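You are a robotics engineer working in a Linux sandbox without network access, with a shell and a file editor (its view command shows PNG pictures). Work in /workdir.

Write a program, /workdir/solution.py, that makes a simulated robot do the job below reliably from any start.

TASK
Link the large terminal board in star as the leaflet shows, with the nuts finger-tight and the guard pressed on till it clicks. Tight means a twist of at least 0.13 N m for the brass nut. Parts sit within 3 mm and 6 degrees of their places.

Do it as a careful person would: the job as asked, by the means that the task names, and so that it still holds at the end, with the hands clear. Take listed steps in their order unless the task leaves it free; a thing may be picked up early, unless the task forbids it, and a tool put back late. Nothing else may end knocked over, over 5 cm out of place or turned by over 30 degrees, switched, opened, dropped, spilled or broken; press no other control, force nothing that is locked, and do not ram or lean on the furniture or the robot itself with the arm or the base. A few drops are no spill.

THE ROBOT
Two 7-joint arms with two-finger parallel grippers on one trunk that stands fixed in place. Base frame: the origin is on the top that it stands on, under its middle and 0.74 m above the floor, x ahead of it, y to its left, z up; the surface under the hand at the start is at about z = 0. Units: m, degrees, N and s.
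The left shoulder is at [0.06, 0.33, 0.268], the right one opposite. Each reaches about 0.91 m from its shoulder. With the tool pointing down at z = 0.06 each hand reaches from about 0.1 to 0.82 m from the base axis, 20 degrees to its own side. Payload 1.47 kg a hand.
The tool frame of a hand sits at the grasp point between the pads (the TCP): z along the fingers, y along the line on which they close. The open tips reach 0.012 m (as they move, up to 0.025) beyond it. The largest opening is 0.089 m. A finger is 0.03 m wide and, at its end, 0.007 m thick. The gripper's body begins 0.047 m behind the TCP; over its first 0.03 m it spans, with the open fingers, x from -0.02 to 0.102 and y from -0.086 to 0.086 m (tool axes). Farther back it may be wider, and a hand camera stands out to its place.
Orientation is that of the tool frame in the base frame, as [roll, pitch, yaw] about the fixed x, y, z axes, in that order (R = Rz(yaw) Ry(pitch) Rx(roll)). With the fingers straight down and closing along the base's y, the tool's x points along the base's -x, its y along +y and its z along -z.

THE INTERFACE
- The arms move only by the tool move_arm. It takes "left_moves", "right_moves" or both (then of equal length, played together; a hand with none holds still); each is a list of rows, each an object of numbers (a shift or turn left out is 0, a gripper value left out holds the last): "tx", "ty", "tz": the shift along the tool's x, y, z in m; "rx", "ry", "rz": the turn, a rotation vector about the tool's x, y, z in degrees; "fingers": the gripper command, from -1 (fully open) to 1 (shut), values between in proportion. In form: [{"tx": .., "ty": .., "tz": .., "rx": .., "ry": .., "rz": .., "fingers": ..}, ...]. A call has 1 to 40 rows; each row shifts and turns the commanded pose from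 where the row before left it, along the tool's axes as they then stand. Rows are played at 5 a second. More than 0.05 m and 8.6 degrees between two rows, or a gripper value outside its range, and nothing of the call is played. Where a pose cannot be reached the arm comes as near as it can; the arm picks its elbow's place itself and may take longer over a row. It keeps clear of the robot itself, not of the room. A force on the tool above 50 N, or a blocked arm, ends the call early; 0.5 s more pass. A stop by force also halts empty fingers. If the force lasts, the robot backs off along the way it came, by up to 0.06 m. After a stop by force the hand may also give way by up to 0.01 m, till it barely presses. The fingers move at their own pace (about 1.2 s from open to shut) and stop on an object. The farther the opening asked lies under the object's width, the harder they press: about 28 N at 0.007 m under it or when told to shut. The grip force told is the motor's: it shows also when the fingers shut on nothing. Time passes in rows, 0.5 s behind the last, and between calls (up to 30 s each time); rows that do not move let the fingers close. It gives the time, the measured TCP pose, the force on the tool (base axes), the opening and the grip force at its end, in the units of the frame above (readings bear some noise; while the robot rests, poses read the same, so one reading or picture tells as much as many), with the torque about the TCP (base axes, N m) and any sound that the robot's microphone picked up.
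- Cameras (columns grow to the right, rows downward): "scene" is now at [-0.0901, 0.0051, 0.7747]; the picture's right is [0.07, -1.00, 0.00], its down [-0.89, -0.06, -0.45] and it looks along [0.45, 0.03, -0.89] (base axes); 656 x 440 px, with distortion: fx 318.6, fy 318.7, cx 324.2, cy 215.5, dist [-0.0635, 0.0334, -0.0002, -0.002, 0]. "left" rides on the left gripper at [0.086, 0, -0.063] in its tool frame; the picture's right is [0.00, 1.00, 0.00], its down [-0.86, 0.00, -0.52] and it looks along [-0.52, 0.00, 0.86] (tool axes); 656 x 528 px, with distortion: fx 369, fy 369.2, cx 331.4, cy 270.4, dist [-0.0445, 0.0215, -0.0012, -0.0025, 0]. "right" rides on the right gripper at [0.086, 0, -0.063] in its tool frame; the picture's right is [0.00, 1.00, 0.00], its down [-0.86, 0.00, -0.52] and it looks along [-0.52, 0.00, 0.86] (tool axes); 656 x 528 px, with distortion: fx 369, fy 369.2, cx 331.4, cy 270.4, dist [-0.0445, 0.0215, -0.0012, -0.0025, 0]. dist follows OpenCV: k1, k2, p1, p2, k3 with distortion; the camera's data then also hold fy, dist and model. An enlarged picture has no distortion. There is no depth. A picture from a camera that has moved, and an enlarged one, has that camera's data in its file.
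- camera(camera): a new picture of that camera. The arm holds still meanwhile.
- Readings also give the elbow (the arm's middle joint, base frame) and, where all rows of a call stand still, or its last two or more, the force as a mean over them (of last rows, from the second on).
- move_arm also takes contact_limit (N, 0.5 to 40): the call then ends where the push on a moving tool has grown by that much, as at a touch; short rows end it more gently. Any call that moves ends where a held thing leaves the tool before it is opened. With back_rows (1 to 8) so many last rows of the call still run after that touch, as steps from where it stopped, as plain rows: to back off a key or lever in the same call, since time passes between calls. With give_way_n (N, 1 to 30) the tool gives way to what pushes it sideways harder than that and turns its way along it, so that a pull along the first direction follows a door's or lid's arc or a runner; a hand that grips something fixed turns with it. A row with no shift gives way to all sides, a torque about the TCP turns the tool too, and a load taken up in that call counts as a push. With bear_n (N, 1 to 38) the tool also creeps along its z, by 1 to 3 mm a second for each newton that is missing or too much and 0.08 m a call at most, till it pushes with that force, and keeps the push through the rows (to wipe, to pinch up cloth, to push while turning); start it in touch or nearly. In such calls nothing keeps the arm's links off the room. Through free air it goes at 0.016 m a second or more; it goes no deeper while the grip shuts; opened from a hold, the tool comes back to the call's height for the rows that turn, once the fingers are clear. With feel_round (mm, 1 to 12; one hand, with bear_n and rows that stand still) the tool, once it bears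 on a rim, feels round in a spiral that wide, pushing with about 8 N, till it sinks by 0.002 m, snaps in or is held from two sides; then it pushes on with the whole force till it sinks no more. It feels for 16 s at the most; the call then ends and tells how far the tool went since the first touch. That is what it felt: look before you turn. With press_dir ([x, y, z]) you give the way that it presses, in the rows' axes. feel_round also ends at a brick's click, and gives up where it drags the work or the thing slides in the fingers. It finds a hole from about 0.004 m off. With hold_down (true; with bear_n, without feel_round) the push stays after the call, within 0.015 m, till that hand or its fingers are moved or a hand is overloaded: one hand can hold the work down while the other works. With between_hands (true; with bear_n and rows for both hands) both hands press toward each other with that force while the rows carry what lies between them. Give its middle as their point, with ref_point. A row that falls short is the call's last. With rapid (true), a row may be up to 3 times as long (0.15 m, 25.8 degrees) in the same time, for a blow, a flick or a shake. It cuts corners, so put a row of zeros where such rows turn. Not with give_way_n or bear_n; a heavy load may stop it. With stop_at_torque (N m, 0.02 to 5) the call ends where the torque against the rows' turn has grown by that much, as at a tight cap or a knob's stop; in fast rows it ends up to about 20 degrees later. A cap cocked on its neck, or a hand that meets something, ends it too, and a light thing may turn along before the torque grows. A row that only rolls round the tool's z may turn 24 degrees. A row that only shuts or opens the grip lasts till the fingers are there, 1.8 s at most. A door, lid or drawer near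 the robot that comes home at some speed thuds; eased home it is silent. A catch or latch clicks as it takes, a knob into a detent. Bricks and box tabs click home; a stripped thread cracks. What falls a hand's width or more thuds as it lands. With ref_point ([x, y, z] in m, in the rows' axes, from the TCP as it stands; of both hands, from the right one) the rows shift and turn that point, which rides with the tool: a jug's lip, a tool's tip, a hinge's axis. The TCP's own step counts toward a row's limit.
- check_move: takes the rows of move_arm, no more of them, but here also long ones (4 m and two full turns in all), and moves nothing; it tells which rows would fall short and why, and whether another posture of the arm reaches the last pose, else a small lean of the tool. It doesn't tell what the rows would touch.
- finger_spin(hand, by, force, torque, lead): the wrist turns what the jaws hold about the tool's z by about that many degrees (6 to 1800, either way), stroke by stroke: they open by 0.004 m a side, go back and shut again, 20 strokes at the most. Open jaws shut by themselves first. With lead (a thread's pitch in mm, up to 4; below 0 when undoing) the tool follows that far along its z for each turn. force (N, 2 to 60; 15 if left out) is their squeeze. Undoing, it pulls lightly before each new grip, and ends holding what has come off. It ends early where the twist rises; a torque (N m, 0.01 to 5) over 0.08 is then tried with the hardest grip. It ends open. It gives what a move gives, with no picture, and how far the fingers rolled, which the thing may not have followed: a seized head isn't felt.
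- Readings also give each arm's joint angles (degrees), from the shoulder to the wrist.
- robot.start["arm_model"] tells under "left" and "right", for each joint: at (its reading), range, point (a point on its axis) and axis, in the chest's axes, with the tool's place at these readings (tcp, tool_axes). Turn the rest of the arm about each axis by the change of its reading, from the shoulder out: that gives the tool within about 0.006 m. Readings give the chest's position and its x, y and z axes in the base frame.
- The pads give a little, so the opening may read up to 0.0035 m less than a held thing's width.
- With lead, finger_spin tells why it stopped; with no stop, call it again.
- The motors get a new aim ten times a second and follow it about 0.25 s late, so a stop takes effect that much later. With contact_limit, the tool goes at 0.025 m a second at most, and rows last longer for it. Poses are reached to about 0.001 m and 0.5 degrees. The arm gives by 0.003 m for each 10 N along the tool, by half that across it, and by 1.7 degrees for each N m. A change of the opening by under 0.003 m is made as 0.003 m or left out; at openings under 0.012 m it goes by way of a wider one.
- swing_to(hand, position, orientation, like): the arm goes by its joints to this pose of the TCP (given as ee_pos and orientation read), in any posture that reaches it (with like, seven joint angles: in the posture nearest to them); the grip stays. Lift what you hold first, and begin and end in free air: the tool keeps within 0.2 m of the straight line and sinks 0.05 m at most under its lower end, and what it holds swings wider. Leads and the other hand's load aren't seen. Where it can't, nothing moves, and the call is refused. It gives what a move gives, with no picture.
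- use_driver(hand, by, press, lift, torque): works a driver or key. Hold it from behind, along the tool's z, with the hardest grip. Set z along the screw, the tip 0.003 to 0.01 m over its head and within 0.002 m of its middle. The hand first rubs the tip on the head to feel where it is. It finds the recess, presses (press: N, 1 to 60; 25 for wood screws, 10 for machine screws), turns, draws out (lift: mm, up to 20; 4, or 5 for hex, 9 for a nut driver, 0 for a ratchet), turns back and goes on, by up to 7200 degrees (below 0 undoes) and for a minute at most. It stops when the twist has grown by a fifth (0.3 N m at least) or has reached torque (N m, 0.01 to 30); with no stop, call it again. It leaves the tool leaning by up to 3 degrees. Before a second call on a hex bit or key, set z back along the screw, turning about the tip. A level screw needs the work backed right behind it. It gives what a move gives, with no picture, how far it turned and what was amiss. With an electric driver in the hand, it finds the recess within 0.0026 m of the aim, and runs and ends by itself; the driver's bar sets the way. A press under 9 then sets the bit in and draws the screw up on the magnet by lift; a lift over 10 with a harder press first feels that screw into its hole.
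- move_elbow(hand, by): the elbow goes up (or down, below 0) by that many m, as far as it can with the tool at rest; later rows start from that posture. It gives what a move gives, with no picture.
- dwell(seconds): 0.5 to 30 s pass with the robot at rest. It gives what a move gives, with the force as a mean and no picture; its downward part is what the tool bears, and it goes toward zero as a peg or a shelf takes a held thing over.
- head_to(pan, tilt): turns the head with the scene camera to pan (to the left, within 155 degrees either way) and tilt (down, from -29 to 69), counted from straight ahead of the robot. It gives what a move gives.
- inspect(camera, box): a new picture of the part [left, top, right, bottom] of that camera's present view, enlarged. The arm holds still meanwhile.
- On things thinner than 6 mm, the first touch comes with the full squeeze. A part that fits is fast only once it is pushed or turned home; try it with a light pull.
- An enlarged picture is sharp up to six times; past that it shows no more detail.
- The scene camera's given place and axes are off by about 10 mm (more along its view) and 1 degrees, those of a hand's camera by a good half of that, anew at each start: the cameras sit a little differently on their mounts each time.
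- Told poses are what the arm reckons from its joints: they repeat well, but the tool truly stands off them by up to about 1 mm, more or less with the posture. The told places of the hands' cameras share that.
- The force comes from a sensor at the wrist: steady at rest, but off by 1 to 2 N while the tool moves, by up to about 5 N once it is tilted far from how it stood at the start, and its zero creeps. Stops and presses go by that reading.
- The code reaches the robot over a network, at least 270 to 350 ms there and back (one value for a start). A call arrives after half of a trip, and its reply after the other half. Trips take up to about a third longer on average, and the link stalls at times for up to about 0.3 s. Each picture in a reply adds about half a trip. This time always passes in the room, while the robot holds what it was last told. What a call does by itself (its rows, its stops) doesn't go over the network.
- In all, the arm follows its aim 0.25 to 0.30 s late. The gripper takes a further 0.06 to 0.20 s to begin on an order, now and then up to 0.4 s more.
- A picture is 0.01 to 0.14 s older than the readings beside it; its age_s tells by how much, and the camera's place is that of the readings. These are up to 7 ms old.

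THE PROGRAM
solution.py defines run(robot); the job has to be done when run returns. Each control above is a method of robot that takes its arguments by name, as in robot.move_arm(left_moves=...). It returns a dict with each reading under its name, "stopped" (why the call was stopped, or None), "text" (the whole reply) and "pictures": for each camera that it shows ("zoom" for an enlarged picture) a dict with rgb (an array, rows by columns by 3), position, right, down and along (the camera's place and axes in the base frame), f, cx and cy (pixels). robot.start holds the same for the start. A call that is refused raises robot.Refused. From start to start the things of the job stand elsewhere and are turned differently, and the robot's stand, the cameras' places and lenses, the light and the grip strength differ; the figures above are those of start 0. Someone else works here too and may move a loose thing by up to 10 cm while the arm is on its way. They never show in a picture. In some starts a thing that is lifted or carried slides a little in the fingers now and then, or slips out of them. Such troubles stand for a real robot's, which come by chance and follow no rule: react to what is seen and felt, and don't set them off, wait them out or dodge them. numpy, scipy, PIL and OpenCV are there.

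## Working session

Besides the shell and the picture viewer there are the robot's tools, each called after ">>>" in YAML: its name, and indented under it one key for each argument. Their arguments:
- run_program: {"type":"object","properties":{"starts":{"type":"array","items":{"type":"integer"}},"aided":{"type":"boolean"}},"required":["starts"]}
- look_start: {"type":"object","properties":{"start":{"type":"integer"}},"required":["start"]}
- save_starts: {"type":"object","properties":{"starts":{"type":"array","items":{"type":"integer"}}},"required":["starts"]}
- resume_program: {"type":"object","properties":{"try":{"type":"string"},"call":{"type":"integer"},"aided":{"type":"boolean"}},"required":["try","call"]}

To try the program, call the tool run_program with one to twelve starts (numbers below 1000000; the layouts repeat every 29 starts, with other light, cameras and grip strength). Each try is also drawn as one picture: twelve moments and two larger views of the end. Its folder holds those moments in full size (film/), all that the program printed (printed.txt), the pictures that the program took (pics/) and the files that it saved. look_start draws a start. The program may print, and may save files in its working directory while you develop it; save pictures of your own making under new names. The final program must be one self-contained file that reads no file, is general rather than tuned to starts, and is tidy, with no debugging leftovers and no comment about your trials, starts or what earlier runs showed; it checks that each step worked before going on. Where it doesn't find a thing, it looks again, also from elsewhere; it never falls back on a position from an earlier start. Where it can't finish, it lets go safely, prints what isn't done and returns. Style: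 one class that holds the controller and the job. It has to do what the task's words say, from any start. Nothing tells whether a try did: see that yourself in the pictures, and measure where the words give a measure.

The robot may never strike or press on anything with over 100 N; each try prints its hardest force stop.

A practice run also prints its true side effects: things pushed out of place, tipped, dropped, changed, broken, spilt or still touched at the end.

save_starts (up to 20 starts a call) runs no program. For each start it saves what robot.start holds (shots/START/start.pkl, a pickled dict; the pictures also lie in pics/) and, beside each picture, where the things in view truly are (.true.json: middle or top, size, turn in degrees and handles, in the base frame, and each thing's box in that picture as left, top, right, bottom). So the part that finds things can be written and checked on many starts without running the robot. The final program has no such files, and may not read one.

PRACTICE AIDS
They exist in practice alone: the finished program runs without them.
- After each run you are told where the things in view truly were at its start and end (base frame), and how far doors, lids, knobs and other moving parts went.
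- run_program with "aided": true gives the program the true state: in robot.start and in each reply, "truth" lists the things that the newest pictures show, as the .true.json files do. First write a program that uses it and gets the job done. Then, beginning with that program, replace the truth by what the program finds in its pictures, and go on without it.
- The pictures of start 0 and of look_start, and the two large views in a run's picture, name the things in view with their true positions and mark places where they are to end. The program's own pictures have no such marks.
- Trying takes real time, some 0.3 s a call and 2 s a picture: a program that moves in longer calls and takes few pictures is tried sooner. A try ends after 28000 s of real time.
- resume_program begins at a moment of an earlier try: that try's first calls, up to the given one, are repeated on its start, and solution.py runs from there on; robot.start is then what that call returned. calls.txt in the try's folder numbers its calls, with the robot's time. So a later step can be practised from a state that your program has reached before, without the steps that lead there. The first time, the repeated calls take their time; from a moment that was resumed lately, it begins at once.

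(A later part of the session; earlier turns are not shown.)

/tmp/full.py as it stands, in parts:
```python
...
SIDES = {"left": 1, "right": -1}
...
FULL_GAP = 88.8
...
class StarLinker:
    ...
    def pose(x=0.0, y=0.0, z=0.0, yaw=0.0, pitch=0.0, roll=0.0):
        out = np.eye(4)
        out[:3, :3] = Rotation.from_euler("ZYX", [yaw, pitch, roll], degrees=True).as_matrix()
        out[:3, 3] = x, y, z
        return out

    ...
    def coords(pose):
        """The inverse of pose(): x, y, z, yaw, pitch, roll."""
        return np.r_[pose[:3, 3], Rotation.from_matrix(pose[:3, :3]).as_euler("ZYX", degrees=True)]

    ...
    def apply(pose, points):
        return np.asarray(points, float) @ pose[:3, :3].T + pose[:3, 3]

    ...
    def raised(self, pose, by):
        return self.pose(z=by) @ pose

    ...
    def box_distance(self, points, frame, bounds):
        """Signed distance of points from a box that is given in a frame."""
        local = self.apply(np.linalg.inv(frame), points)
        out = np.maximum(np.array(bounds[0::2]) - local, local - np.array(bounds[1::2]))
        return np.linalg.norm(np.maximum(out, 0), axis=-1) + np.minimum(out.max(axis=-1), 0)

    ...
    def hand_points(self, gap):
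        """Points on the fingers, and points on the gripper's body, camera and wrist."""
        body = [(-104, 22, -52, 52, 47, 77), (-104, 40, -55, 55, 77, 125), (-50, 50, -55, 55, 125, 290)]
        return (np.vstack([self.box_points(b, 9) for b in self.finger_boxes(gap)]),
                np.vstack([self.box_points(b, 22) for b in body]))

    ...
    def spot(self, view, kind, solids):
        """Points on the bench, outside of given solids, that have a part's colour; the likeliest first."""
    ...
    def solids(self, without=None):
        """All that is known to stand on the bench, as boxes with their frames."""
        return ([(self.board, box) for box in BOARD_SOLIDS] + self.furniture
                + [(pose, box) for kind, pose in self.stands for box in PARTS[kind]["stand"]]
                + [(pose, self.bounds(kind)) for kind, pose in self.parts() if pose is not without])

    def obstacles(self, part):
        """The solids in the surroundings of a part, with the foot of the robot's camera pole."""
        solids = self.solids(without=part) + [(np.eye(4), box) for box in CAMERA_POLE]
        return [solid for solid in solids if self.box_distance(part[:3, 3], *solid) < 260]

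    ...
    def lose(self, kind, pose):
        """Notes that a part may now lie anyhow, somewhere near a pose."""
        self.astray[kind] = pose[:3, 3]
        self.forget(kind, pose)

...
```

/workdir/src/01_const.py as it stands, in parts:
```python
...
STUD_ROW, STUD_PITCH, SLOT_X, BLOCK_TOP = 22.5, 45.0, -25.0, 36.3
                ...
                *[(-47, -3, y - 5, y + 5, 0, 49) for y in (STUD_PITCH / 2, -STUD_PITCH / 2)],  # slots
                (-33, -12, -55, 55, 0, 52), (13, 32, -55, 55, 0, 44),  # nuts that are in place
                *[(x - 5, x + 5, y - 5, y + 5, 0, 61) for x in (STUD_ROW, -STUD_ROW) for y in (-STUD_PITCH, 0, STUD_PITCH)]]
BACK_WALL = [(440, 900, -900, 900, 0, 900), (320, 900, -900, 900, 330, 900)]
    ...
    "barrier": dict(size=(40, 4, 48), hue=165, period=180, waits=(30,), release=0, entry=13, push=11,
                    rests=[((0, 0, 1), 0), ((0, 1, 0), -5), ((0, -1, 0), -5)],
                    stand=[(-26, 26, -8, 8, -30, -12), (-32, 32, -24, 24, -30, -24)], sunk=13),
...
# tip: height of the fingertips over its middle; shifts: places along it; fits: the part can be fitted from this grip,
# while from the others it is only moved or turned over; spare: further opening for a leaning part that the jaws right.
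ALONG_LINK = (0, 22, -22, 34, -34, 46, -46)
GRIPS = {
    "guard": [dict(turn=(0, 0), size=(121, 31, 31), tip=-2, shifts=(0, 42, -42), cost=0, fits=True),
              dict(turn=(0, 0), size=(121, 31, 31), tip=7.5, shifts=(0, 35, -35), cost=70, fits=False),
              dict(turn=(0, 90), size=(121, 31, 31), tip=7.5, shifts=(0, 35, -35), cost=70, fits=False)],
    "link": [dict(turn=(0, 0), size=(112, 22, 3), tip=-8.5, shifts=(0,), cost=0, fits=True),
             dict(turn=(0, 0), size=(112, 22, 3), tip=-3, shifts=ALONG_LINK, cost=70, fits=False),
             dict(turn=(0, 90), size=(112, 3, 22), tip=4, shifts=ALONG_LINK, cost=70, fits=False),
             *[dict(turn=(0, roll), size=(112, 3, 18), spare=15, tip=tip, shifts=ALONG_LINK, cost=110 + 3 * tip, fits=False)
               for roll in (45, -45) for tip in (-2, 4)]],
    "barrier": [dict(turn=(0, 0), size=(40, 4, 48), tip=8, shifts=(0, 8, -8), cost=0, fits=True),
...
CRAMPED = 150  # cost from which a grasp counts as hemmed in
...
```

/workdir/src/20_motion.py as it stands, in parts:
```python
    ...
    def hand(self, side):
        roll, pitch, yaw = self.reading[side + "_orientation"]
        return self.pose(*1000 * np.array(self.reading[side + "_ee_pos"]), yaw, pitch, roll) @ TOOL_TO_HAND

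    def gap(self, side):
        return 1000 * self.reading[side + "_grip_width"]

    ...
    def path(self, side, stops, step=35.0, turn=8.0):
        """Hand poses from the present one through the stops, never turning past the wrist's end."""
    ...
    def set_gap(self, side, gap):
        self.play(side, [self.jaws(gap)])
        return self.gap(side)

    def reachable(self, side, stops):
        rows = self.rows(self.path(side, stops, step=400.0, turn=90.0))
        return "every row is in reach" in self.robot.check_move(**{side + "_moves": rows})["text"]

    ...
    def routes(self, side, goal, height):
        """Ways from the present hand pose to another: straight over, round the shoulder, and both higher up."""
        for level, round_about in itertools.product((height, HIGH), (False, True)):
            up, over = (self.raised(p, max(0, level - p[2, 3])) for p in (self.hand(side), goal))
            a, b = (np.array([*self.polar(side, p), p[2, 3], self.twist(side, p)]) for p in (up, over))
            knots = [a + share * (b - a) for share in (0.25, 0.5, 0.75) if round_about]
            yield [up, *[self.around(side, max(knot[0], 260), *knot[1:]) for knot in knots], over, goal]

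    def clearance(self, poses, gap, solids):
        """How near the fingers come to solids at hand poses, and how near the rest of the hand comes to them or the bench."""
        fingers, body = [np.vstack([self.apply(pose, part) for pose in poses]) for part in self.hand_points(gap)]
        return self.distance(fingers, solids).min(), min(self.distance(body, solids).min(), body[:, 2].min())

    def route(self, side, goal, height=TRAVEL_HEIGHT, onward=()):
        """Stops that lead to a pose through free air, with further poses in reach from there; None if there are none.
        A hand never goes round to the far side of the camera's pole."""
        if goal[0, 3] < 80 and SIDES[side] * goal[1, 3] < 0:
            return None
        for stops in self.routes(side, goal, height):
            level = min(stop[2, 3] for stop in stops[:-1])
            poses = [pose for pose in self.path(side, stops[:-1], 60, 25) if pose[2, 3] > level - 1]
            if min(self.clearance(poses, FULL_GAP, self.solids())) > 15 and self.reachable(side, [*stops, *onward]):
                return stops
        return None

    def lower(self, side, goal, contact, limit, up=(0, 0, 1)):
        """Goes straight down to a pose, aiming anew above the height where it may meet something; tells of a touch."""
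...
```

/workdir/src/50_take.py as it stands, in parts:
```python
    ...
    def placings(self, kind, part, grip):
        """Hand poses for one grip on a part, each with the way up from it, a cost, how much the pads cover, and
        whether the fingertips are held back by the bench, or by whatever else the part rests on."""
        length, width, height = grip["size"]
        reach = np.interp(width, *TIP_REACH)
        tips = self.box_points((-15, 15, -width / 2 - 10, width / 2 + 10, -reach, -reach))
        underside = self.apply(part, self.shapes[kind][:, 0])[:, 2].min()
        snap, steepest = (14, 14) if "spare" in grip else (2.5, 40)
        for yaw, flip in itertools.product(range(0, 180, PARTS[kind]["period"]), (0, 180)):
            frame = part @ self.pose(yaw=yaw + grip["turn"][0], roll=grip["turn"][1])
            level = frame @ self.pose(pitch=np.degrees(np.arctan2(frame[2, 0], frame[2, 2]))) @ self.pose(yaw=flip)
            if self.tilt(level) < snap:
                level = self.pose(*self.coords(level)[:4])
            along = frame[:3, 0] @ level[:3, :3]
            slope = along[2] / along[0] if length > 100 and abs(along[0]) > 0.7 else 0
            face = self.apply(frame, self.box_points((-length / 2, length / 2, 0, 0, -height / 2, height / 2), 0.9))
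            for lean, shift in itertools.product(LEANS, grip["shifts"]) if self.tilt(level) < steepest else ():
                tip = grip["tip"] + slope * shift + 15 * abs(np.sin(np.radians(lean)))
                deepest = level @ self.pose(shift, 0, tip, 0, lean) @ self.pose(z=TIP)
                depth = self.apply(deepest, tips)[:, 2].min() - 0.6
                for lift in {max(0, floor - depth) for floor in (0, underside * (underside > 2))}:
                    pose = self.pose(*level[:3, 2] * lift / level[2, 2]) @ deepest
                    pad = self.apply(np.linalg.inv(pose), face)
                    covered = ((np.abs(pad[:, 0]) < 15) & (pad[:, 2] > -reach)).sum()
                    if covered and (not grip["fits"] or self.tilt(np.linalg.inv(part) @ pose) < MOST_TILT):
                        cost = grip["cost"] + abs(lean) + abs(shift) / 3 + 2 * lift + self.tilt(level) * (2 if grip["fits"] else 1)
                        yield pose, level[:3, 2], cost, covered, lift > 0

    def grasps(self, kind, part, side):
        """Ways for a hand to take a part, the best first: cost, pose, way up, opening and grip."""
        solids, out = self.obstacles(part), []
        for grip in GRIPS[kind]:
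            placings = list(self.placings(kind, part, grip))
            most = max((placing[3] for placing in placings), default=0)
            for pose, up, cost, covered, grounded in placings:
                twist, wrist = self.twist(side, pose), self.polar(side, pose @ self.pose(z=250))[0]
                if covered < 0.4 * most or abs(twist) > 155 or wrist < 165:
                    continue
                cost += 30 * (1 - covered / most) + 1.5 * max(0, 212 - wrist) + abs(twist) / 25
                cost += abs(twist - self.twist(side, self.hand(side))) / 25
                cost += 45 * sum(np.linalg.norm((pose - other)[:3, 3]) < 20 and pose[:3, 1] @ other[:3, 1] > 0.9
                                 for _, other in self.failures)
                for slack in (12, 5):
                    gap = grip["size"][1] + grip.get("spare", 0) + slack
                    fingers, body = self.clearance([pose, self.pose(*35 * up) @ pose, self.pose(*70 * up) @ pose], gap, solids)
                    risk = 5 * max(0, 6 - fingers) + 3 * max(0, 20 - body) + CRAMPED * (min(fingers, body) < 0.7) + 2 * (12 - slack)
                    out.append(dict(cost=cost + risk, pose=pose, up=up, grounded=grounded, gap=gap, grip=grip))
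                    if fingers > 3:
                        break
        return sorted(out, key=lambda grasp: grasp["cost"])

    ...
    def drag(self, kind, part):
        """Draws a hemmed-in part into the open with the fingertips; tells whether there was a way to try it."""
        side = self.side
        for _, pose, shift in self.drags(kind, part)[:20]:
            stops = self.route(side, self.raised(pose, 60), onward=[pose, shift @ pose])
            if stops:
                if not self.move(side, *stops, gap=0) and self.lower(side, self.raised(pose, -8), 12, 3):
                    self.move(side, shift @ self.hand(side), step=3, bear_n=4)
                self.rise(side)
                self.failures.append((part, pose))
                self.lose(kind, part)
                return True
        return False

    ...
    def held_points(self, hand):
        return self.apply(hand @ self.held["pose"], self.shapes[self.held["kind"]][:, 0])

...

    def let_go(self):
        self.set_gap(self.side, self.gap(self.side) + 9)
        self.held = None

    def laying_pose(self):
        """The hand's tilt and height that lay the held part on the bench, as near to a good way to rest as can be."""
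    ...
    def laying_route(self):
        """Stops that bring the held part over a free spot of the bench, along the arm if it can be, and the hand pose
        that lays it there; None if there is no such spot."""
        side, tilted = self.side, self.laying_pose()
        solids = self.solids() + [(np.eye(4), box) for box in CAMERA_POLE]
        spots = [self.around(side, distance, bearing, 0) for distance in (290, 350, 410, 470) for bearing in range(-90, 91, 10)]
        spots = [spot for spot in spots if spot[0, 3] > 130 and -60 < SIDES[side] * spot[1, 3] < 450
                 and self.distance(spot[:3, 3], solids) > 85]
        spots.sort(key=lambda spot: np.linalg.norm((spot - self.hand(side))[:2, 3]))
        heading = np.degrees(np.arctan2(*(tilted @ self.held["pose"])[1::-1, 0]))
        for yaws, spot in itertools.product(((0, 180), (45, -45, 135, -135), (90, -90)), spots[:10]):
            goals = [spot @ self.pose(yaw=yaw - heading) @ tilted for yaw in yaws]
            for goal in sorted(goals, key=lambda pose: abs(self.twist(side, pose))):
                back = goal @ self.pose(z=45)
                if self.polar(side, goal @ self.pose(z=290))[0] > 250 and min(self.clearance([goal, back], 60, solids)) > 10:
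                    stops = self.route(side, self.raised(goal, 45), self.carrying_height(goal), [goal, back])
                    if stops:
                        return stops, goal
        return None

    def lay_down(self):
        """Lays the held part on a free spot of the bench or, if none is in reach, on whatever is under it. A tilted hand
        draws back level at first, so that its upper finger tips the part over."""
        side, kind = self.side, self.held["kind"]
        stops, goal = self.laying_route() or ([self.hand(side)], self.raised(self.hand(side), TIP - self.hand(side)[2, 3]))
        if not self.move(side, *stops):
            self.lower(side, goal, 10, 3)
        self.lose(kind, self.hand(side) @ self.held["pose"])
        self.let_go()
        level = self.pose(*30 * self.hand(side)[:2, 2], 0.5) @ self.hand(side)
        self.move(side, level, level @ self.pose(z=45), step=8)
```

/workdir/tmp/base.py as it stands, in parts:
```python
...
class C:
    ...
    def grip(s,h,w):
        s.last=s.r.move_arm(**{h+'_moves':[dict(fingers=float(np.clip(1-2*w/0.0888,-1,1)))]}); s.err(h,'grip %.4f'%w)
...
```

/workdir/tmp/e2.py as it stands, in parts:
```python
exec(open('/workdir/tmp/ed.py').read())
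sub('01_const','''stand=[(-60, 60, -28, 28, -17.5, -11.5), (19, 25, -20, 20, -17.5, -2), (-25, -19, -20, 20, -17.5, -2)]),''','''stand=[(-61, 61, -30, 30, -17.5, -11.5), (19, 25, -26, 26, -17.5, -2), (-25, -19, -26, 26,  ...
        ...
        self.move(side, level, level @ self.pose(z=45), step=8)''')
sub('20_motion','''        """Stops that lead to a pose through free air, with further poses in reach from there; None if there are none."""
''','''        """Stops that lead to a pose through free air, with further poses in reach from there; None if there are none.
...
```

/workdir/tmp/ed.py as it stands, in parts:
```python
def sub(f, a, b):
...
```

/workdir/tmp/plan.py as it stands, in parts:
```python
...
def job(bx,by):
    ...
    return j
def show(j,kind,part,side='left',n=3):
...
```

```bash
cd /workdir; sed -n '173,181p;204,211p;233,240p;293,300p;322,329p' runs/021_start170/log.txt | cut -c1-330; echo; sed -n '135,142p;165,172p;194,200p;253,260p' runs/021_start171/log.txt | cut -c1-330; echo; sed -n '96,102p' runs/021_start169/log.txt | cut -c1-430
```

```text
< plan_grasp link =  left cost 226 gap 34 grip 0 [313.5  11.5  75.   99.1   0.    0. ] (3.2s)
< drags 0
  #173 t342 move_arm l [16]  [333.5  14.5 150.   98.9  -0.1   0.3] F [ 0.2 -0.3  0.2] g88.7 
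  #174 t344 move_arm l [1]  [313.2  11.4 150.8  99.1   0.   -0.2] F [ 0.3 -0.3  0.5] g33.7 
  #175 t347 move_arm l [3] {'contact_limit': 8} [313.1  11.3  91.4  99.1   0.   -0.2] F [0.1 0.  0.7] g33.7 
  #176 t348 move_arm l [4] {'contact_limit': 4} [314.5  11.5  85.8  99.2   0.    0.2] F [0.2 0.  0.8] g33.7 ["stopped in row 3 (left hand): the force on the tool changed by as much as was asked; the commanded pose now lies on the row's line, as far along as the tool got"]
  #177 t350 move_arm l [2]  [312.7  11.6 150.5  99.1   0.1   0.2] F [ 0.2 -0.1  0.4] g33.7 
< take link = False  (0.0s)
> study link [313.5  11.5  50.9]
< drags 0
  #207 t409 move_arm l [38]  [333.4  14.3 149.9 -80.7   0.1   0. ] F [ 0.2 -0.3  0.3] g88.7 
  #208 t411 move_arm l [1]  [313.7  12.8 150.  -81.    0.1  -0. ] F [ 0.2 -0.1  0.4] g34.0 
  #209 t414 move_arm l [3] {'contact_limit': 8} [313.2  10.5  92.4 -81.    0.1  -0. ] F [ 0.2 -0.1  0.6] g34.0 
  #210 t416 move_arm l [4] {'contact_limit': 4} [313.1  11.1  85.7 -81.    0.1   0.1] F [-0.2 -0.2  1.2] g34.0 ["stopped in row 3 (left hand): the force on the tool changed by as much as was asked; the commanded pose now lies on the row's line, as far along as the tool got"]
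  #211 t417 move_arm l [2]  [313.8  13.1 149.6 -81.   -0.5   0. ] F [ 0.2 -0.4  0.1] g34.0 
< take link = False  (0.0s)
> study link [313.6  11.6  50.6]
< plan_grasp link =  left cost 272 gap 34 grip 0 [313.5  11.6  74.9 -80.9   0.    0. ] (3.2s)
  #241 t466 move_arm l [5]  [333.9  14.1 150.1 -80.8  -0.1  -0.2] F [ 0.1 -0.3  0.3] g88.4 
  #242 t468 move_arm l [1]  [313.3  11.6 150.3 -80.9  -0.2  -0.1] F [ 0.6 -0.4  0.5] g34.3 
  #243 t471 move_arm l [3] {'contact_limit': 8} [313.3  12.1  92.  -80.9   0.3   0. ] F [ 0.3 -0.6  0. ] g34.3 
  #244 t473 move_arm l [4] {'contact_limit': 4} [313.   12.   85.6 -80.9  -0.2   0.1] F [-0.9  0.   2.3] g34.3 ["stopped in row 3 (left hand): the force on the tool changed by as much as was asked; the commanded pose now lies on the row's line, as far along as the tool got"]
  #245 t474 move_arm l [2]  [314.   11.7 149.7 -80.9  -0.3   0.1] F [ 0.1 -0.4  0.4] g34.3 
< take link = False  (0.0s)
> study link [313.5  11.6  50.7]
< drags 0
  #309 t590 move_arm l [16]  [329.8  36.3 148.4  99.4  -0.2   0.5] F [ 0.1 -0.1  0.3] g88.7 
  #310 t592 move_arm l [1]  [309.5  33.9 147.7  99.    0.   -0.3] F [ 0.4 -0.4  0.7] g34.3 
  #311 t595 move_arm l [3] {'contact_limit': 8} [309.8  33.6  93.3  99.4   0.    0.2] F [-0.1 -0.7  0.6] g34.3 
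  #312 t597 move_arm l [4] {'contact_limit': 8} [309.4  32.9  78.5  99.    0.   -0.4] F [-0.8  0.4  2.5] g34.3 ["stopped in row 4 (left hand): the force on the tool changed by as much as was asked; the commanded pose now lies on the row's line, as far along as the tool got"]
  #313 t598 move_arm l [2]  [310.3  33.5 147.4  99.4   0.3   0.1] F [ 0.3 -0.3 -0.2] g34.3 
< take link = False  (0.0s)
> study link [313.3  11.7  50.8]
< plan_grasp link =  left cost 282 gap 34 grip 1 [317.  -10.   72.8  99.1   0.    0. ] (3.5s)
  #343 t652 move_arm l [16]  [336.6  -7.5 148.1  99.2  -0.2   0.3] F [ 0.1 -0.1  0.4] g88.7 
  #344 t654 move_arm l [1]  [317.8 -10.1 147.5  99.2   0.1  -0.3] F [ 0.4 -0.4  0.2] g34.0 
  #345 t657 move_arm l [3] {'contact_limit': 8} [315.9  -9.8  92.7  98.7   0.    0.2] F [ 0.3 -0.7  0.4] g34.0 
  #346 t659 move_arm l [4] {'contact_limit': 8} [318.2 -10.   85.8  99.2   0.   -0.1] F [-0.8 -0.2  1.9] g34.0 ["stopped in row 4 (left hand): the force on the tool changed by as much as was asked; the commanded pose now lies on the row's line, as far along as the tool got"]
  #347 t660 move_arm l [2]  [316.5  -9.6 147.3  99.3   0.1  -0.1] F [ 0.2 -0.1  0. ] g34.0 
< take link = False  (0.0s)
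< FAILED link dev: search cut short

< drags 0
  #133 t270 move_arm l [14]  [384.4  -1.9 143.2  89.7  -0.2   0.3] F [ 0.2  0.3 -0.9] g88.4 
  #134 t271 move_arm l [1]  [364.   -1.4 142.6  90.   -0.1  -0.4] F [ 0.3  0.3 -0.6] g30.4 
  #135 t275 move_arm l [3] {'contact_limit': 8} [363.2  -0.6  87.7  90.    0.3   0.2] F [ 0.3  0.7 -0.7] g30.4 
  #136 t276 move_arm l [4] {'contact_limit': 8} [364.7  -0.8  85.4  89.5  -0.3  -0. ] F [0.1 0.9 0.5] g30.4 ["stopped in row 3 (left hand): the force on the tool changed by as much as was asked; the commanded pose now lies on the row's line, as far along as the tool got"]
  #137 t278 move_arm l [2]  [364.4  -1.1 142.2  90.    0.   -0.2] F [ 0.2  0.5 -0.8] g30.4 
< take link = False  (0.0s)
> study link [364.1  -1.1  45. ]
< drags 0
  #167 t333 move_arm l [14]  [384.4  20.4 143.2  89.8   0.2   0.1] F [ 0.3  0.8 -0.4] g88.7 
  #168 t334 move_arm l [1]  [364.2  21.8 143.3  90.    0.2  -0.1] F [ 0.2  0.9 -0.6] g30.1 
  #169 t338 move_arm l [3] {'contact_limit': 8} [363.9  20.3  87.8  90.   -0.4   0.4] F [ 0.1  0.7 -0.4] g30.1 
  #170 t339 move_arm l [4] {'contact_limit': 8} [364.9  21.5  78.4  90.    0.1  -0. ] F [0.3 1.6 0.7] g30.1 ["stopped in row 4 (left hand): the force on the tool changed by as much as was asked; the commanded pose now lies on the row's line, as far along as the tool got"]
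  #171 t341 move_arm l [2]  [363.3  21.1 142.4  90.    0.2  -0.2] F [-0.2  0.6 -0.6] g30.1 
< take link = False  (0.0s)
> study link [364.1  -1.2  45. ]
< plan_grasp link =  left cost 325 gap 30 grip 3 [364.2 -23.1  67.9  89.9   0.    0. ] (4.2s)
  #201 t395 move_arm l [14]  [384.4 -23.5 143.3  89.8  -0.2   0.1] F [ 0.   0.4 -0.3] g88.4 
  #202 t397 move_arm l [1]  [364.5 -23.2 143.1  89.8  -0.2   0.1] F [ 0.   0.5 -0.7] g40.0 
  #203 t400 move_arm l [3] {'contact_limit': 8} [363.7 -22.9  87.5  90.    0.1  -0.1] F [-0.1  0.5 -0.5] g30.1 
  #204 t402 move_arm l [4] {'contact_limit': 8} [365.2 -23.6  78.4  90.    0.1  -0. ] F [0.4 0.5 0.1] g30.1 ["stopped in row 4 (left hand): the force on the tool changed by as much as was asked; the commanded pose now lies on the row's line, as far along as the tool got"]
  #205 t403 move_arm l [2]  [363.1 -22.5 142.6  90.1   0.1  -0.2] F [ 0.1  0.5 -0.5] g30.1 
< take link = False  (0.0s)
< plan_grasp link =  left cost 325 gap 30 grip 3 [364.1  21.   68.1 -90.1   0.    0. ] (4.1s)
< drags 0
  #269 t520 move_arm l [1]  [363.3  21.  143.3 -90.1  -0.1   0.2] F [ 0.1  0.9 -0.4] g30.1 
  #270 t523 move_arm l [3] {'contact_limit': 8} [364.1  20.8  88.1 -90.1  -0.1   0.2] F [ 0.2  0.7 -0.4] g30.1 
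  #271 t525 move_arm l [4] {'contact_limit': 8} [364.4  21.3  78.4 -90.2   0.   -0.4] F [-0.2  1.8  0.6] g30.4 ["stopped in row 4 (left hand): the force on the tool changed by as much as was asked; the commanded pose now lies on the row's line, as far along as the tool got"]
  #272 t526 move_arm l [2]  [364.1  20.8 143.4 -90.   -0.1   0.2] F [ 0.5  0.9 -0.4] g30.1 
< take link = False  (0.0s)
> study link [364.  -1.  45.]

< plan_grasp link =  left cost 212 gap 34 grip 0 [234.9 114.8  25.8   5.9   0.    0. ] (0.7s)
< drags 22 13 [235.5 106.5  27.5  89.5   0.    0. ] [ 43.4 -12. ]
  #94 t207 move_arm l [15]  [235.9 106.6  87.5  89.7   0.1   0.4] F [-0.2  0.4 -0.3] g0.0 
  #95 t210 move_arm l [3] {'contact_limit': 8} [235.2 106.7  37.3  89.1   0.1  -0.1] F [-0.1  0.   0. ] g0.0 
  #96 t212 move_arm l [4] {'contact_limit': 3} [236.  106.1  27.2  89.6   0.1  -0.1] F [-0.1 -0.3  0.5] g0.0 ["stopped in row 4 (left hand): the force on the tool changed by as much as was asked; the commanded pose now lies on the row's line, as far along as the tool got"]
  #97 t214 move_arm l [16] {'bear_n': 4} [240.2 105.7  28.7  89.7   0.   -0.1] F [-0.7  0.6  0.9] g0.0 ['stops so far: 1, the hardest at 50 N', 'stopped in row 4 (left hand): the force on the tool passed its limit at 50 N (the readings are from after the stop); the commanded pose is now the measured one']
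  #98 t215 move_arm l [4]  [240.  105.6 148.3  89.6   0.3  -0.3] F [ 0.  -0.3  0.1] g0.0 ['stops so far: 1, the hardest at 50 N']
```

```bash
cd /workdir; ls runs/021_start170/pics | sed -n '30,75p' | tr '\n' ' '; grep -n -E 'camera|inspect' runs/021_start170/log.txt | sed -n '38,60p' | cut -c1-120
```

```text
056_zoom.png 057_zoom.json 057_zoom.png 058_zoom.json 058_zoom.png 059_zoom.json 059_zoom.png 060_zoom.json 060_zoom.png 061_zoom.json 061_zoom.png 062_zoom.json 062_zoom.png 069_left.json 069_left.png 084_left.json 084_left.png 088_left.json 088_left.png 091_left.json 091_left.png 095_left.json 095_left.png 099_left.json 099_left.png 100_zoom.json 100_zoom.png 103_left.json 103_left.png 104_zoom.json 104_zoom.png 108_left.json 108_left.png 109_zoom.json 109_zoom.png 112_left.json 112_left.png 113_zoom.json 113_zoom.png 132_left.json 132_left.png 135_left.json 135_left.png 139_left.json 139_left.png 142_left.json 127:  #123 camera {'camera': 'left'}
128:  #124 inspect {'camera': 'left', 'box': [180, 129, 479, 370]}
130:  #127 camera {'camera': 'left'}
131:  #128 inspect {'camera': 'left', 'box': [182, 130, 480, 370]}
133:  #131 camera {'camera': 'left'}
134:  #132 inspect {'camera': 'left', 'box': [181, 131, 480, 372]}
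153:  #146 camera {'camera': 'left'}
155:  #149 camera {'camera': 'left'}
157:  #152 camera {'camera': 'left'}
159:  #155 camera {'camera': 'left'}
161:  #158 camera {'camera': 'left'}
162:  #159 inspect {'camera': 'left', 'box': [147, 148, 511, 441]}
164:  #162 camera {'camera': 'left'}
165:  #163 inspect {'camera': 'left', 'box': [150, 148, 515, 442]}
167:  #166 camera {'camera': 'left'}
168:  #167 inspect {'camera': 'left', 'box': [148, 148, 513, 441]}
170:  #170 camera {'camera': 'left'}
171:  #171 inspect {'camera': 'left', 'box': [150, 149, 514, 442]}
183:  #180 camera {'camera': 'left'}
185:  #183 camera {'camera': 'left'}
187:  #186 camera {'camera': 'left'}
189:  #189 camera {'camera': 'left'}
191:  #192 camera {'camera': 'left'}
```

```bash
cd /workdir; ls runs/021_start170/pics | grep zoom.png | tr '\n' ' '; echo; ls runs/021_start171/pics | grep zoom.png | tr '\n' ' '; cat tmp/mont.py; cat tmp/plan.py
```

```text
055_zoom.png 056_zoom.png 057_zoom.png 058_zoom.png 059_zoom.png 060_zoom.png 061_zoom.png 062_zoom.png 100_zoom.png 104_zoom.png 109_zoom.png 113_zoom.png 147_zoom.png 151_zoom.png 155_zoom.png 160_zoom.png 190_zoom.png 194_zoom.png 198_zoom.png 203_zoom.png 227_zoom.png 231_zoom.png 235_zoom.png 239_zoom.png 263_zoom.png 268_zoom.png 272_zoom.png 276_zoom.png 300_zoom.png 304_zoom.png 308_zoom.png 312_zoom.png 336_zoom.png 340_zoom.png 344_zoom.png 348_zoom.png 372_zoom.png 376_zoom.png 380_zoom.png 384_zoom.png 400_zoom.png 426_zoom.png 430_zoom.png 435_zoom.png 439_zoom.png 469_zoom.png 473_zoom.png 477_zoom.png 482_zoom.png 494_zoom.png 501_zoom.png 507_zoom.png 534_zoom.png 538_zoom.png 543_zoom.png 547_zoom.png 559_zoom.png 571_zoom.png 576_zoom.png 601_zoom.png 606_zoom.png 610_zoom.png 614_zoom.png 644_zoom.png 648_zoom.png 652_zoom.png 656_zoom.png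 668_zoom.png 681_zoom.png 709_zoom.png 713_zoom.png 718_zoom.png 722_zoom.png 751_zoom.png 756_zoom.png 760_zoom.png 764_zoom.png 793_zoom.png 798_zoom.png 802_zoom.png 806_zoom.png 
057_zoom.png 058_zoom.png 059_zoom.png 060_zoom.png 061_zoom.png 062_zoom.png 063_zoom.png 064_zoom.png 103_zoom.png 107_zoom.png 112_zoom.png 116_zoom.png 147_zoom.png 151_zoom.png 155_zoom.png 160_zoom.png 185_zoom.png 189_zoom.png 193_zoom.png 198_zoom.png 222_zoom.png 226_zoom.png 231_zoom.png 235_zoom.png 259_zoom.png 263_zoom.png 267_zoom.png 271_zoom.png 295_zoom.png 299_zoom.png 303_zoom.png 307_zoom.png 330_zoom.png 334_zoom.png 338_zoom.png 342_zoom.png 366_zoom.png 370_zoom.png 374_zoom.png 378_zoom.png 393_zoom.png 419_zoom.png 423_zoom.png 427_zoom.png 432_zoom.png 444_zoom.png 457_zoom.png 461_zoom.png 487_zoom.png 491_zoom.png 495_zoom.png 499_zoom.png 530_zoom.png 534_zoom.png 538_zoom.png 542_zoom.png 568_zoom.png 572_zoom.png 576_zoom.png 580_zoom.png 610_zoom.png 614_zoom.png 618_zoom.png 622_zoom.png 651_zoom.png 655_zoom.png 660_zoom.png 664_zoom.png 676_zoom.png 688_zoom.png 717_zoom.png 721_zoom.png 725_zoom.png 730_zoom.png import sys,cv2,numpy as np
out=sys.argv[1]; cols=int(sys.argv[2]); fs=sys.argv[3:]
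ims=[]
for f in fs:
    rot=f.endswith('@'); f=f.rstrip('@')
    i=cv2.imread(f)
    if rot: i=i[::-1,::-1].copy()
    cv2.putText(i,f.split('/')[-1],(4,14),0,0.5,(0,255,255),1)
    ims.append(i)
H=max(i.shape[0] for i in ims);W=max(i.shape[1] for i in ims)
ims=[cv2.copyMakeBorder(i,0,H-i.shape[0],0,W-i.shape[1],0) for i in ims]
while len(ims)%cols: ims.append(np.zeros_like(ims[0]))
cv2.imwrite(out,np.vstack([np.hstack(ims[k:k+cols]) for k in range(0,len(ims),cols)]))
import sys,numpy as np,time
sys.path.insert(0,'/workdir'); import build
np.set_printoptions(precision=1,suppress=True,linewidth=200)
src=build.expand('00_head')+build.expand('01_const')+build.expand('main'); exec(compile(src,'/tmp/full.py','exec')); open('/tmp/full.py','w').write(src)
import pickle,glob
class R: pass
r=R(); r.start=pickle.load(open(sorted(glob.glob('/workdir/shots/*/start.pkl'))[0],'rb'))
def job(bx,by):
    j=StarLinker(r); j.board=j.pose(bx,by); j.side='left'
    j.stands=[('link',j.pose(bx-20,by+210,17.5))]+[('barrier',j.pose(bx-65,by-y,30)) for y in (202,258)]
    return j
def show(j,kind,part,side='left',n=3):
    t=time.time(); j.side=side
    for g in j.grasps(kind,part,side)[:n]: print('  ',kind,'%.0f'%g['cost'],'grip',GRIPS[kind].index(g['grip']),g['gap'],g['grounded'],j.coords(g['pose']))
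    print('  (%.1fs)'%(time.time()-t))
if __name__=='__main__':
    j=job(310,0); show(j,'link',j.pose(290,210,17.5)); show(j,'link',j.pose(284,210.5,7.8,-91.3,0,0.4))
    j=job(360,-150); show(j,'link',j.pose(335.3,65.5,7.6,-80.8,0,-0.3))
    j=job(310,-50); show(j,'link',j.pose(313.4,-52.2,45,-89.9,0,-45.2)); show(j,'link',j.pose(462.8,182.3,2.1,-20.1,-.3,-1.2)); show(j,'link',j.pose(283.6,128.5,8,73.9,-5.8,1.6))
    show(j,'barrier',j.pose(242.7,-201.7,2.6,2,0.1,90.2),'right'); show(j,'barrier',j.pose(400,-301.7,2.6,2,0.1,90.2),'right')
```

```bash
cd /workdir; P=runs/021_start170/pics; Q=runs/021_start171/pics; python3 tmp/mont.py tmp/m.png 2 $P/190_zoom.png $P/198_zoom.png $Q/147_zoom.png $Q/151_zoom.png; python3 -c "
import cv2;i=cv2.imread('/workdir/tmp/m.png');print(i.shape)"
```

```text
(1054, 1312, 3)
```

View /workdir/tmp/m.png

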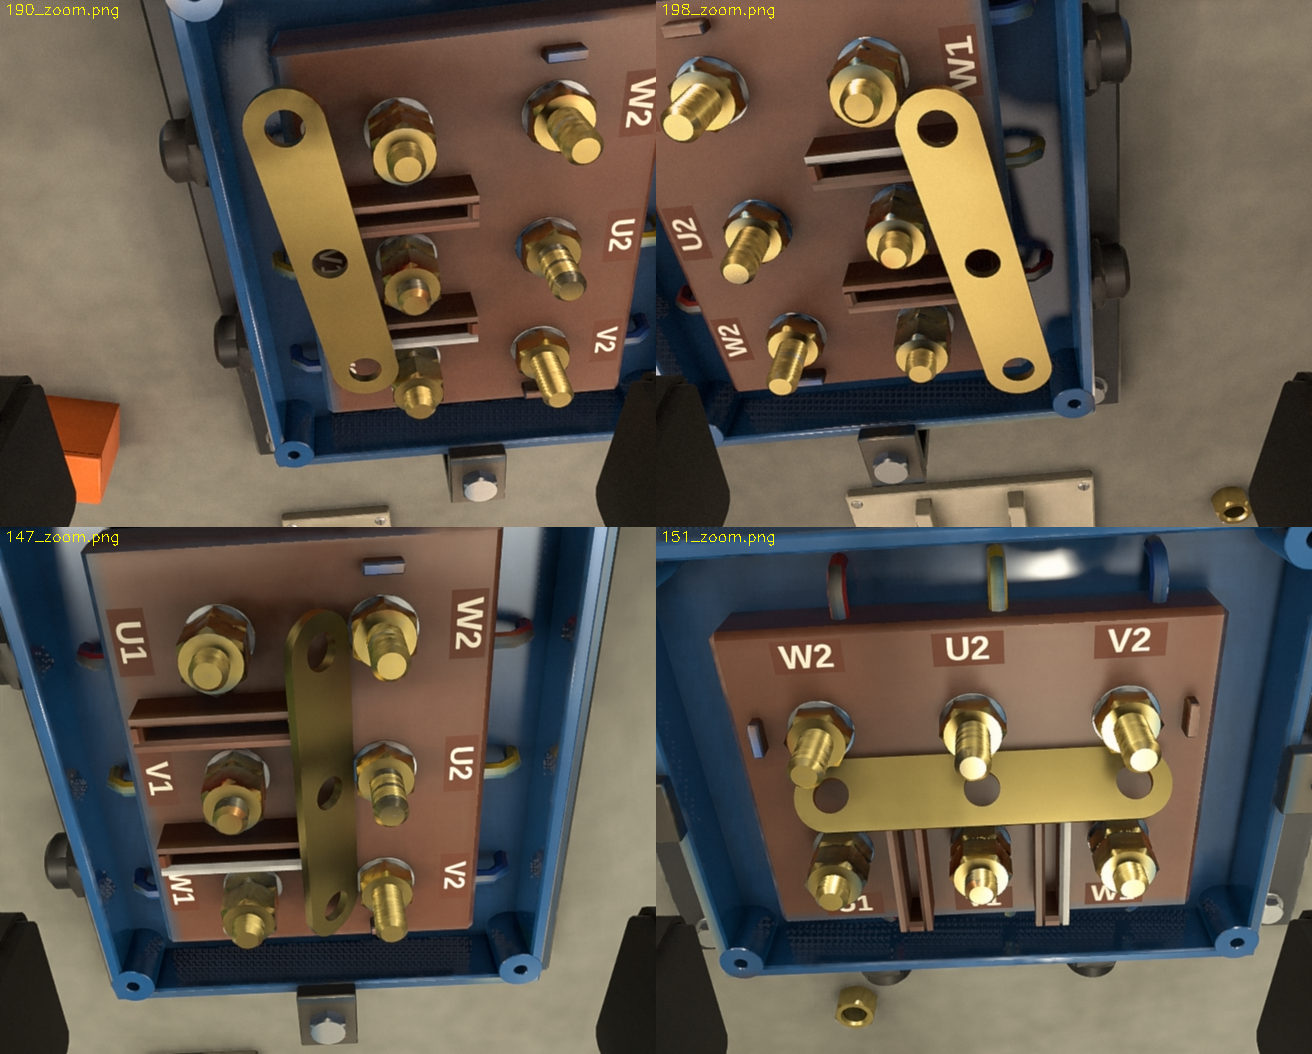

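```bash
cd /workdir; cat src/93_resume.py src/94_par.py; cat tmp/ed.py; grep -E 'calibrate|furnit' runs/021_start171/log.txt | cut -c1-200; grep -E 'fix_board' runs/021_start171/log.txt | head -2 | cut -c1-200; head -5 runs/021_start171/calls.txt; sed -n 128,135p runs/021_start171/calls.txt | cut -c1-200; sed -n 108,111p runs/021_start171/log.txt | cut -c1-200
```

```text
def _fit(job, kind, place, old=StarLinker.fit):
    n = len(job.fitted)
    if n < SKIP: job.fitted.append((kind, place)); return
    if n >= UPTO: raise RuntimeError('dev end')
    if n == SKIP and LOST: next(job.overviews()); job.loose = [p for p in job.loose if p[0] != kind or np.linalg.norm(p[1][:2, 3] - LOST[:2]) > 40]; job.astray[kind] = np.array(LOST, float)
    old(job, kind, place)
StarLinker.fit = _fit
SKIP, UPTO, LOST = 0, 1, None
def sub(f, a, b):
    f='/workdir/src/'+f+'.py'; s=open(f).read(); assert s.count(a)==1, (f,s.count(a),a); open(f,'w').write(s.replace(a,b))
def redef(f, name, text, upto=None):
    """replace method(s) from def name up to the next def (or def upto)"""
    import re
    f='/workdir/src/'+f+'.py'; s=open(f).read(); i=s.index(f'    def {name}(')
    if upto: j=s.index(f'    def {upto}(')
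    else:
        m=re.search(r'\n\n    (def |@|# --)',s[i:]); j=i+m.start()+2 if m else len(s)
    open(f,'w').write(s[:i]+text.strip('\n')+'\n'+('\n' if j<len(s) else '')+s[j:])
< find_furniture = None board [360.   8.   0.   0.   0.   0.] mount  (2.5s)
< calibrate = None board [359.5   0.6  -0.   -0.1   0.    0. ] mount [-1.4 -0.8 -1.1  0.8 -0.3  0.6] (0.7s)
< calibrate = None board [359.6   0.6   0.    0.    0.    0. ] mount [-4.  -1.4  2.9  0.3 -0.1 -0.6] (0.7s)
< fix_board = None board [359.4   0.5  -0.5   0.    0.    0. ] mount [-4.  -1.4  2.9  0.3 -0.1 -0.6] (0.0s)
< fix_board = None board [359.4   0.6  -0.3   0.    0.    0. ] mount [-4.  -1.4  2.9  0.3 -0.1 -0.6] (0.0s)
1 8.8 s move_arm
2 9.9 s move_arm
3 13.9 s swing_to
4 22.7 s move_arm
5 26.2 s swing_to
128 255.1 s check_move
129 258.9 s move_arm
130 259.2 s camera
131 259.7 s inspect
132 266.0 s check_move
133 269.7 s move_arm
134 271.4 s move_arm
135 274.7 s move_arm
  #103 t215 move_arm l [1]  [381.9  -1.3 128.1  90.3  -9.2  -0. ] F [ 0.   0.6 -0.5] g0.0 
DROPPED link 12
< carry = None  (0.0s)
> pick link [22.5  0.  50.5 90.   0.   0. ]
```

```bash
cd /workdir; cat > tmp/e1.py <<'EOF'
exec(open('/workdir/tmp/ed.py').read())
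sub('01_const', '''                (-33, -12, -55, 55, 0, 52), (13, 32, -55, 55, 0, 44),  # nuts that are in place
                *[(x - 5, x + 5, y - 5, y + 5, 0, 61) for x in (STUD_ROW, -STUD_ROW) for y in (-STUD_PITCH, 0, STUD_PITCH)]]''',
'''                *[(x - half, x + half, y - half, y + half, 0, top) for y in (-STUD_PITCH, 0, STUD_PITCH)  # studs on their nuts
                  for x, half, top in ((STUD_ROW, 9.5, 44), (STUD_ROW, 5, 61), (-STUD_ROW, 9.5, 52), (-STUD_ROW, 5, 61))]]''')
sub('01_const', 'ALONG_LINK = (0, 22, -22, 34, -34, 46, -46)', 'ALONG_LINK = (0, 22, -22, 34, -34, 46, -46, 55, -55)')
sub('01_const', '''             *[dict(turn=(0, roll), size=(112, 3, 18), spare=15, tip=tip, shifts=ALONG_LINK, cost=110 + 3 * tip, fits=False)
               for roll in (45, -45) for tip in (-2, 4)]],''',
'''             *[dict(turn=(0, 45 * way), size=(112, 3, 18), tip=tip, shifts=ALONG_LINK, cost=110 + 3 * tip, fits=False,
                    spare=spare, aside=aside * way) for way in (1, -1) for tip, spare, aside in ((-2, 15, 0), (2, 2, -4))]],''')
sub('01_const', '''while from the others it is only moved or turned over; spare: further opening for a leaning part that the jaws right.''',
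'''while from the others it is only moved or turned over; spare and aside: further opening, and shift across, for a
# leaning part that the jaws right.''')
sub('01_const', '((0, 1, 0), -5), ((0, -1, 0), -5)]', '((0, 1, 0), 8), ((0, -1, 0), 8)]')
sub('50_take', 'deepest = level @ self.pose(shift, 0, tip, 0, lean)', 'deepest = level @ self.pose(shift, grip.get("aside", 0), tip, 0, lean)')
sub('50_take', '''                    risk = 5 * max(0, 6 - fingers) + 3 * max(0, 20 - body) + CRAMPED * (min(fingers, body) < 0.7) + 2 * (12 - slack)
''', '''                    risk = 5 * max(0, 6 - fingers) + 3 * max(0, 20 - body) + 2 * (12 - slack)
                    risk += (CRAMPED - 30 * min(fingers, body)) * (min(fingers, body) < 0.7)
''')
sub('50_take', 'return sorted(out, key=lambda grasp: grasp["cost"])', 'return sorted(out, key=lambda grasp: grasp["cost"] - 60 * grasp["grip"]["fits"])')
sub('20_motion', '''        for stops in self.routes(side, goal, height):
            level = min(stop[2, 3] for stop in stops[:-1])
            poses = [pose for pose in self.path(side, stops[:-1], 60, 25) if pose[2, 3] > level - 1]
            if min(self.clearance(poses, FULL_GAP, self.solids())) > 15 and self.reachable(side, [*stops, *onward]):
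                return stops''', '''        for stops in self.routes(side, goal, height):
            level = min(stop[2, 3] for stop in stops[:-1])
            poses = [pose for pose in self.path(side, stops[:-1], 60, 25) if pose[2, 3] > level - 1]
            first, way, last = (min(self.clearance(part, FULL_GAP, self.solids())) for part in (poses[:1], poses, poses[-1:]))
            if last > 15 and way > np.clip(first - 8, 0, 15) and self.reachable(side, [*stops, *onward]):
                return stops''')
sub('50_take', '''        spots = [spot for spot in spots if spot[0, 3] > 130 and -60 < SIDES[side] * spot[1, 3] < 450
''', '''        spots = [spot for spot in spots if 130 < spot[0, 3] < self.board[0, 3] + 170 and -60 < SIDES[side] * spot[1, 3] < 450
''')
sub('50_take', '''    def let_go(self):
        self.set_gap(self.side, self.gap(self.side) + 9)''', '''    def let_go(self, room):
        self.set_gap(self.side, self.gap(self.side) + room)''')
sub('60_fit', 'self.let_go()', 'self.let_go(9)')
sub('50_take', '''            self.lower(side, goal, 10, 3)
        self.lose(kind, self.hand(side) @ self.held["pose"])
        self.let_go()
        level = self.pose(*30 * self.hand(side)[:2, 2], 0.5) @ self.hand(side)''', '''            self.lower(side, self.raised(goal, -2), 12, 3)
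        self.lose(kind, self.hand(side) @ self.held["pose"])
        self.let_go(4)
        level = self.pose(*30 * self.hand(side)[:2, 2]) @ self.hand(side)''')
sub('50_take', 'step=3, bear_n=4)', 'step=3, bear_n=4, contact_limit=15)')
EOF
python3 tmp/e1.py && cat > tmp/p2.py <<'EOF'
exec(open('/workdir/tmp/plan.py').read().split("if __name__")[0])
j=job(359.6,0.6); show(j,'link',j.pose(364.1,-1.1,45,89.9,-0.1,44),n=5); show(j,'link',j.pose(313.5,11.5,50.9,99.1,-0.1,-0.5),n=5)
j=job(310,-50); show(j,'link',j.pose(313.4,-52.2,45,-89.9,0,-45.2))
j=job(310,-50); show(j,'barrier',j.pose(464.1,-258.8,2.6,9.6,-0.1,-89.9),'right')
for k,part in (('guard',j.pose(361,-230,15.5,-170,0,180)),('guard',j.pose(361,-230,15.5,-170,0,90))):
    g=j.grasps(k,part,'right')[0]; j.held=dict(kind=k,pose=np.linalg.inv(g['pose'])@part,grip=g['grip']); lp=j.laying_pose(); print(j.coords(lp), j.held_points(lp)[:,2].min())
    for r in (52,56,60):
        h=j.pose(roll=r); f,b=j.hand_points(35); print(r, j.apply(h,f)[:,2].min()-j.held_points(h)[:,2].min(), j.apply(h,b)[:,2].min()-j.held_points(h)[:,2].min())
EOF
python3 tmp/p2.py
```

```text
   link 196 grip 6 17 False [368.1 -16.6  75.  -90.1 -15.    0. ]
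   link 197 grip 6 10 False [360.1  14.4  75.1  89.9 -15.    0. ]
   link 197 grip 6 10 False [360.  -29.6  75.   89.9 -15.    0. ]
   link 199 grip 6 10 False [360.1 -16.6  75.   89.9  15.   -0. ]
   link 210 grip 6 10 False [368.1 -16.6  75.  -90.1 -15.    0. ]
  (2.6s)
   link 296 grip 0 34 True [313.5  11.5  75.   99.1   0.    0. ]
   link 308 grip 0 34 True [313.5  11.5  75.  -80.9   0.    0. ]
   link 322 grip 0 34 False [311.6  23.1  71.5  99.1  28.    0. ]
   link 334 grip 0 34 False [311.6  23.1  71.5 -80.9 -28.    0. ]
   link 348 grip 0 34 False [310.8  28.6  70.8  99.1  44.    0. ]
  (1.7s)
   link 323 grip 4 17 False [317.4 -67.7  75.   90.1  15.    0. ]
   link 336 grip 4 10 False [317.4 -67.7  75.   90.1  15.    0. ]
   link 342 grip 4 17 False [309.4 -67.7  75.  -89.9 -15.    0. ]
  (2.6s)
   barrier 88 grip 1 52 True [ 461.2 -241.7   28.5   99.6   44.     0. ]
   barrier 91 grip 1 52 True [ 460.2 -235.8   28.5   99.6   44.     0. ]
   barrier 93 grip 1 52 True [ 462.2 -247.6   28.5   99.6   44.     0. ]
  (0.1s)
[  0.    0.   41.8   0.    0.  -52. ] -3.552713678800501e-15
52 7.32806310627825 29.72544764929219
56 2.999471547395544 22.863454431461932
60 -4.054260693248565 15.890072761868009
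[  0.    0.   41.8   0.    0.  -52. ] 0.0
52 7.32806310627825 29.72544764929219
56 2.999471547395544 22.863454431461932
60 -4.054260693248565 15.890072761868009
```

```bash
cd /workdir; cat > tmp/p3.py <<'EOF'
exec(open('/workdir/tmp/plan.py').read().split("if __name__")[0])
j=job(359.6,0.6); part=j.pose(313.5,11.5,50.9,99.1,-0.1,-0.5); sol=j.obstacles(part)
for pose,up,cost,cov,gr in j.placings('link',part,GRIPS['link'][1]):
    c=j.coords(pose)
    if abs(c[4])<20 and c[1]>50 and c[3]>0:
        f=j.apply(pose,j.hand_points(27)[0]); d=[j.box_distance(f,*s).min() for s in sol]; i=np.argmin(d)
        print(c,cost,cov,gr,'%.1f'%d[i],sol[i][1])
EOF
python3 tmp/p3.py
```

```text
[306.2  56.9  73.   99.1   0.    0. ] 85.33333333333333 280 False -1.2 (-32.0, -13.0, 35.5, 54.5, 0, 52)
[306.2  56.9  75.   99.1   0.    0. ] 89.42098842572548 224 True -1.2 (-32.0, -13.0, 35.5, 54.5, 0, 52)
[304.8  65.8  73.   99.1   0.    0. ] 88.33333333333333 180 False 0.2 (-32.0, -13.0, 35.5, 54.5, 0, 52)
[304.8  65.8  75.   99.1   0.    0. ] 92.38957246728643 144 True 0.2 (-32.0, -13.0, 35.5, 54.5, 0, 52)
[307.1  51.5  76.   99.1  15.    0. ] 96.33333333333333 140 False -0.6 (-27.5, -17.5, 40.0, 50.0, 0, 61)
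[307.1  51.5  78.   99.1  15.    0. ] 100.4492467008265 56 True 0.5 (-32.0, -13.0, 35.5, 54.5, 0, 52)
[305.2  63.3  76.   99.1  15.    0. ] 100.33333333333333 90 False 1.8 (-32.0, -13.0, 35.5, 54.5, 0, 52)
[305.2  63.3  78.   99.1  15.    0. ] 104.40735875624108 22 True 3.3 (-27.5, -17.5, 40.0, 50.0, 0, 61)
[303.8  72.2  76.   99.1  15.    0. ] 103.33333333333333 14 False 3.8 (-32.0, -13.0, 35.5, 54.5, 0, 52)
[307.2  50.5  76.   99.1 -15.   -0. ] 100.33333333333333 142 False -1.2 (-32.0, -13.0, 35.5, 54.5, 0, 52)
[307.2  50.5  78.   99.1 -15.   -0. ] 104.40735875624108 54 True -1.2 (-32.0, -13.0, 35.5, 54.5, 0, 52)
[305.8  59.4  76.   99.1 -15.   -0. ] 103.33333333333333 138 False 0.3 (-32.0, -13.0, 35.5, 54.5, 0, 52)
[305.8  59.4  78.   99.1 -15.   -0. ] 107.37594279780205 54 True 0.3 (-32.0, -13.0, 35.5, 54.5, 0, 52)
```

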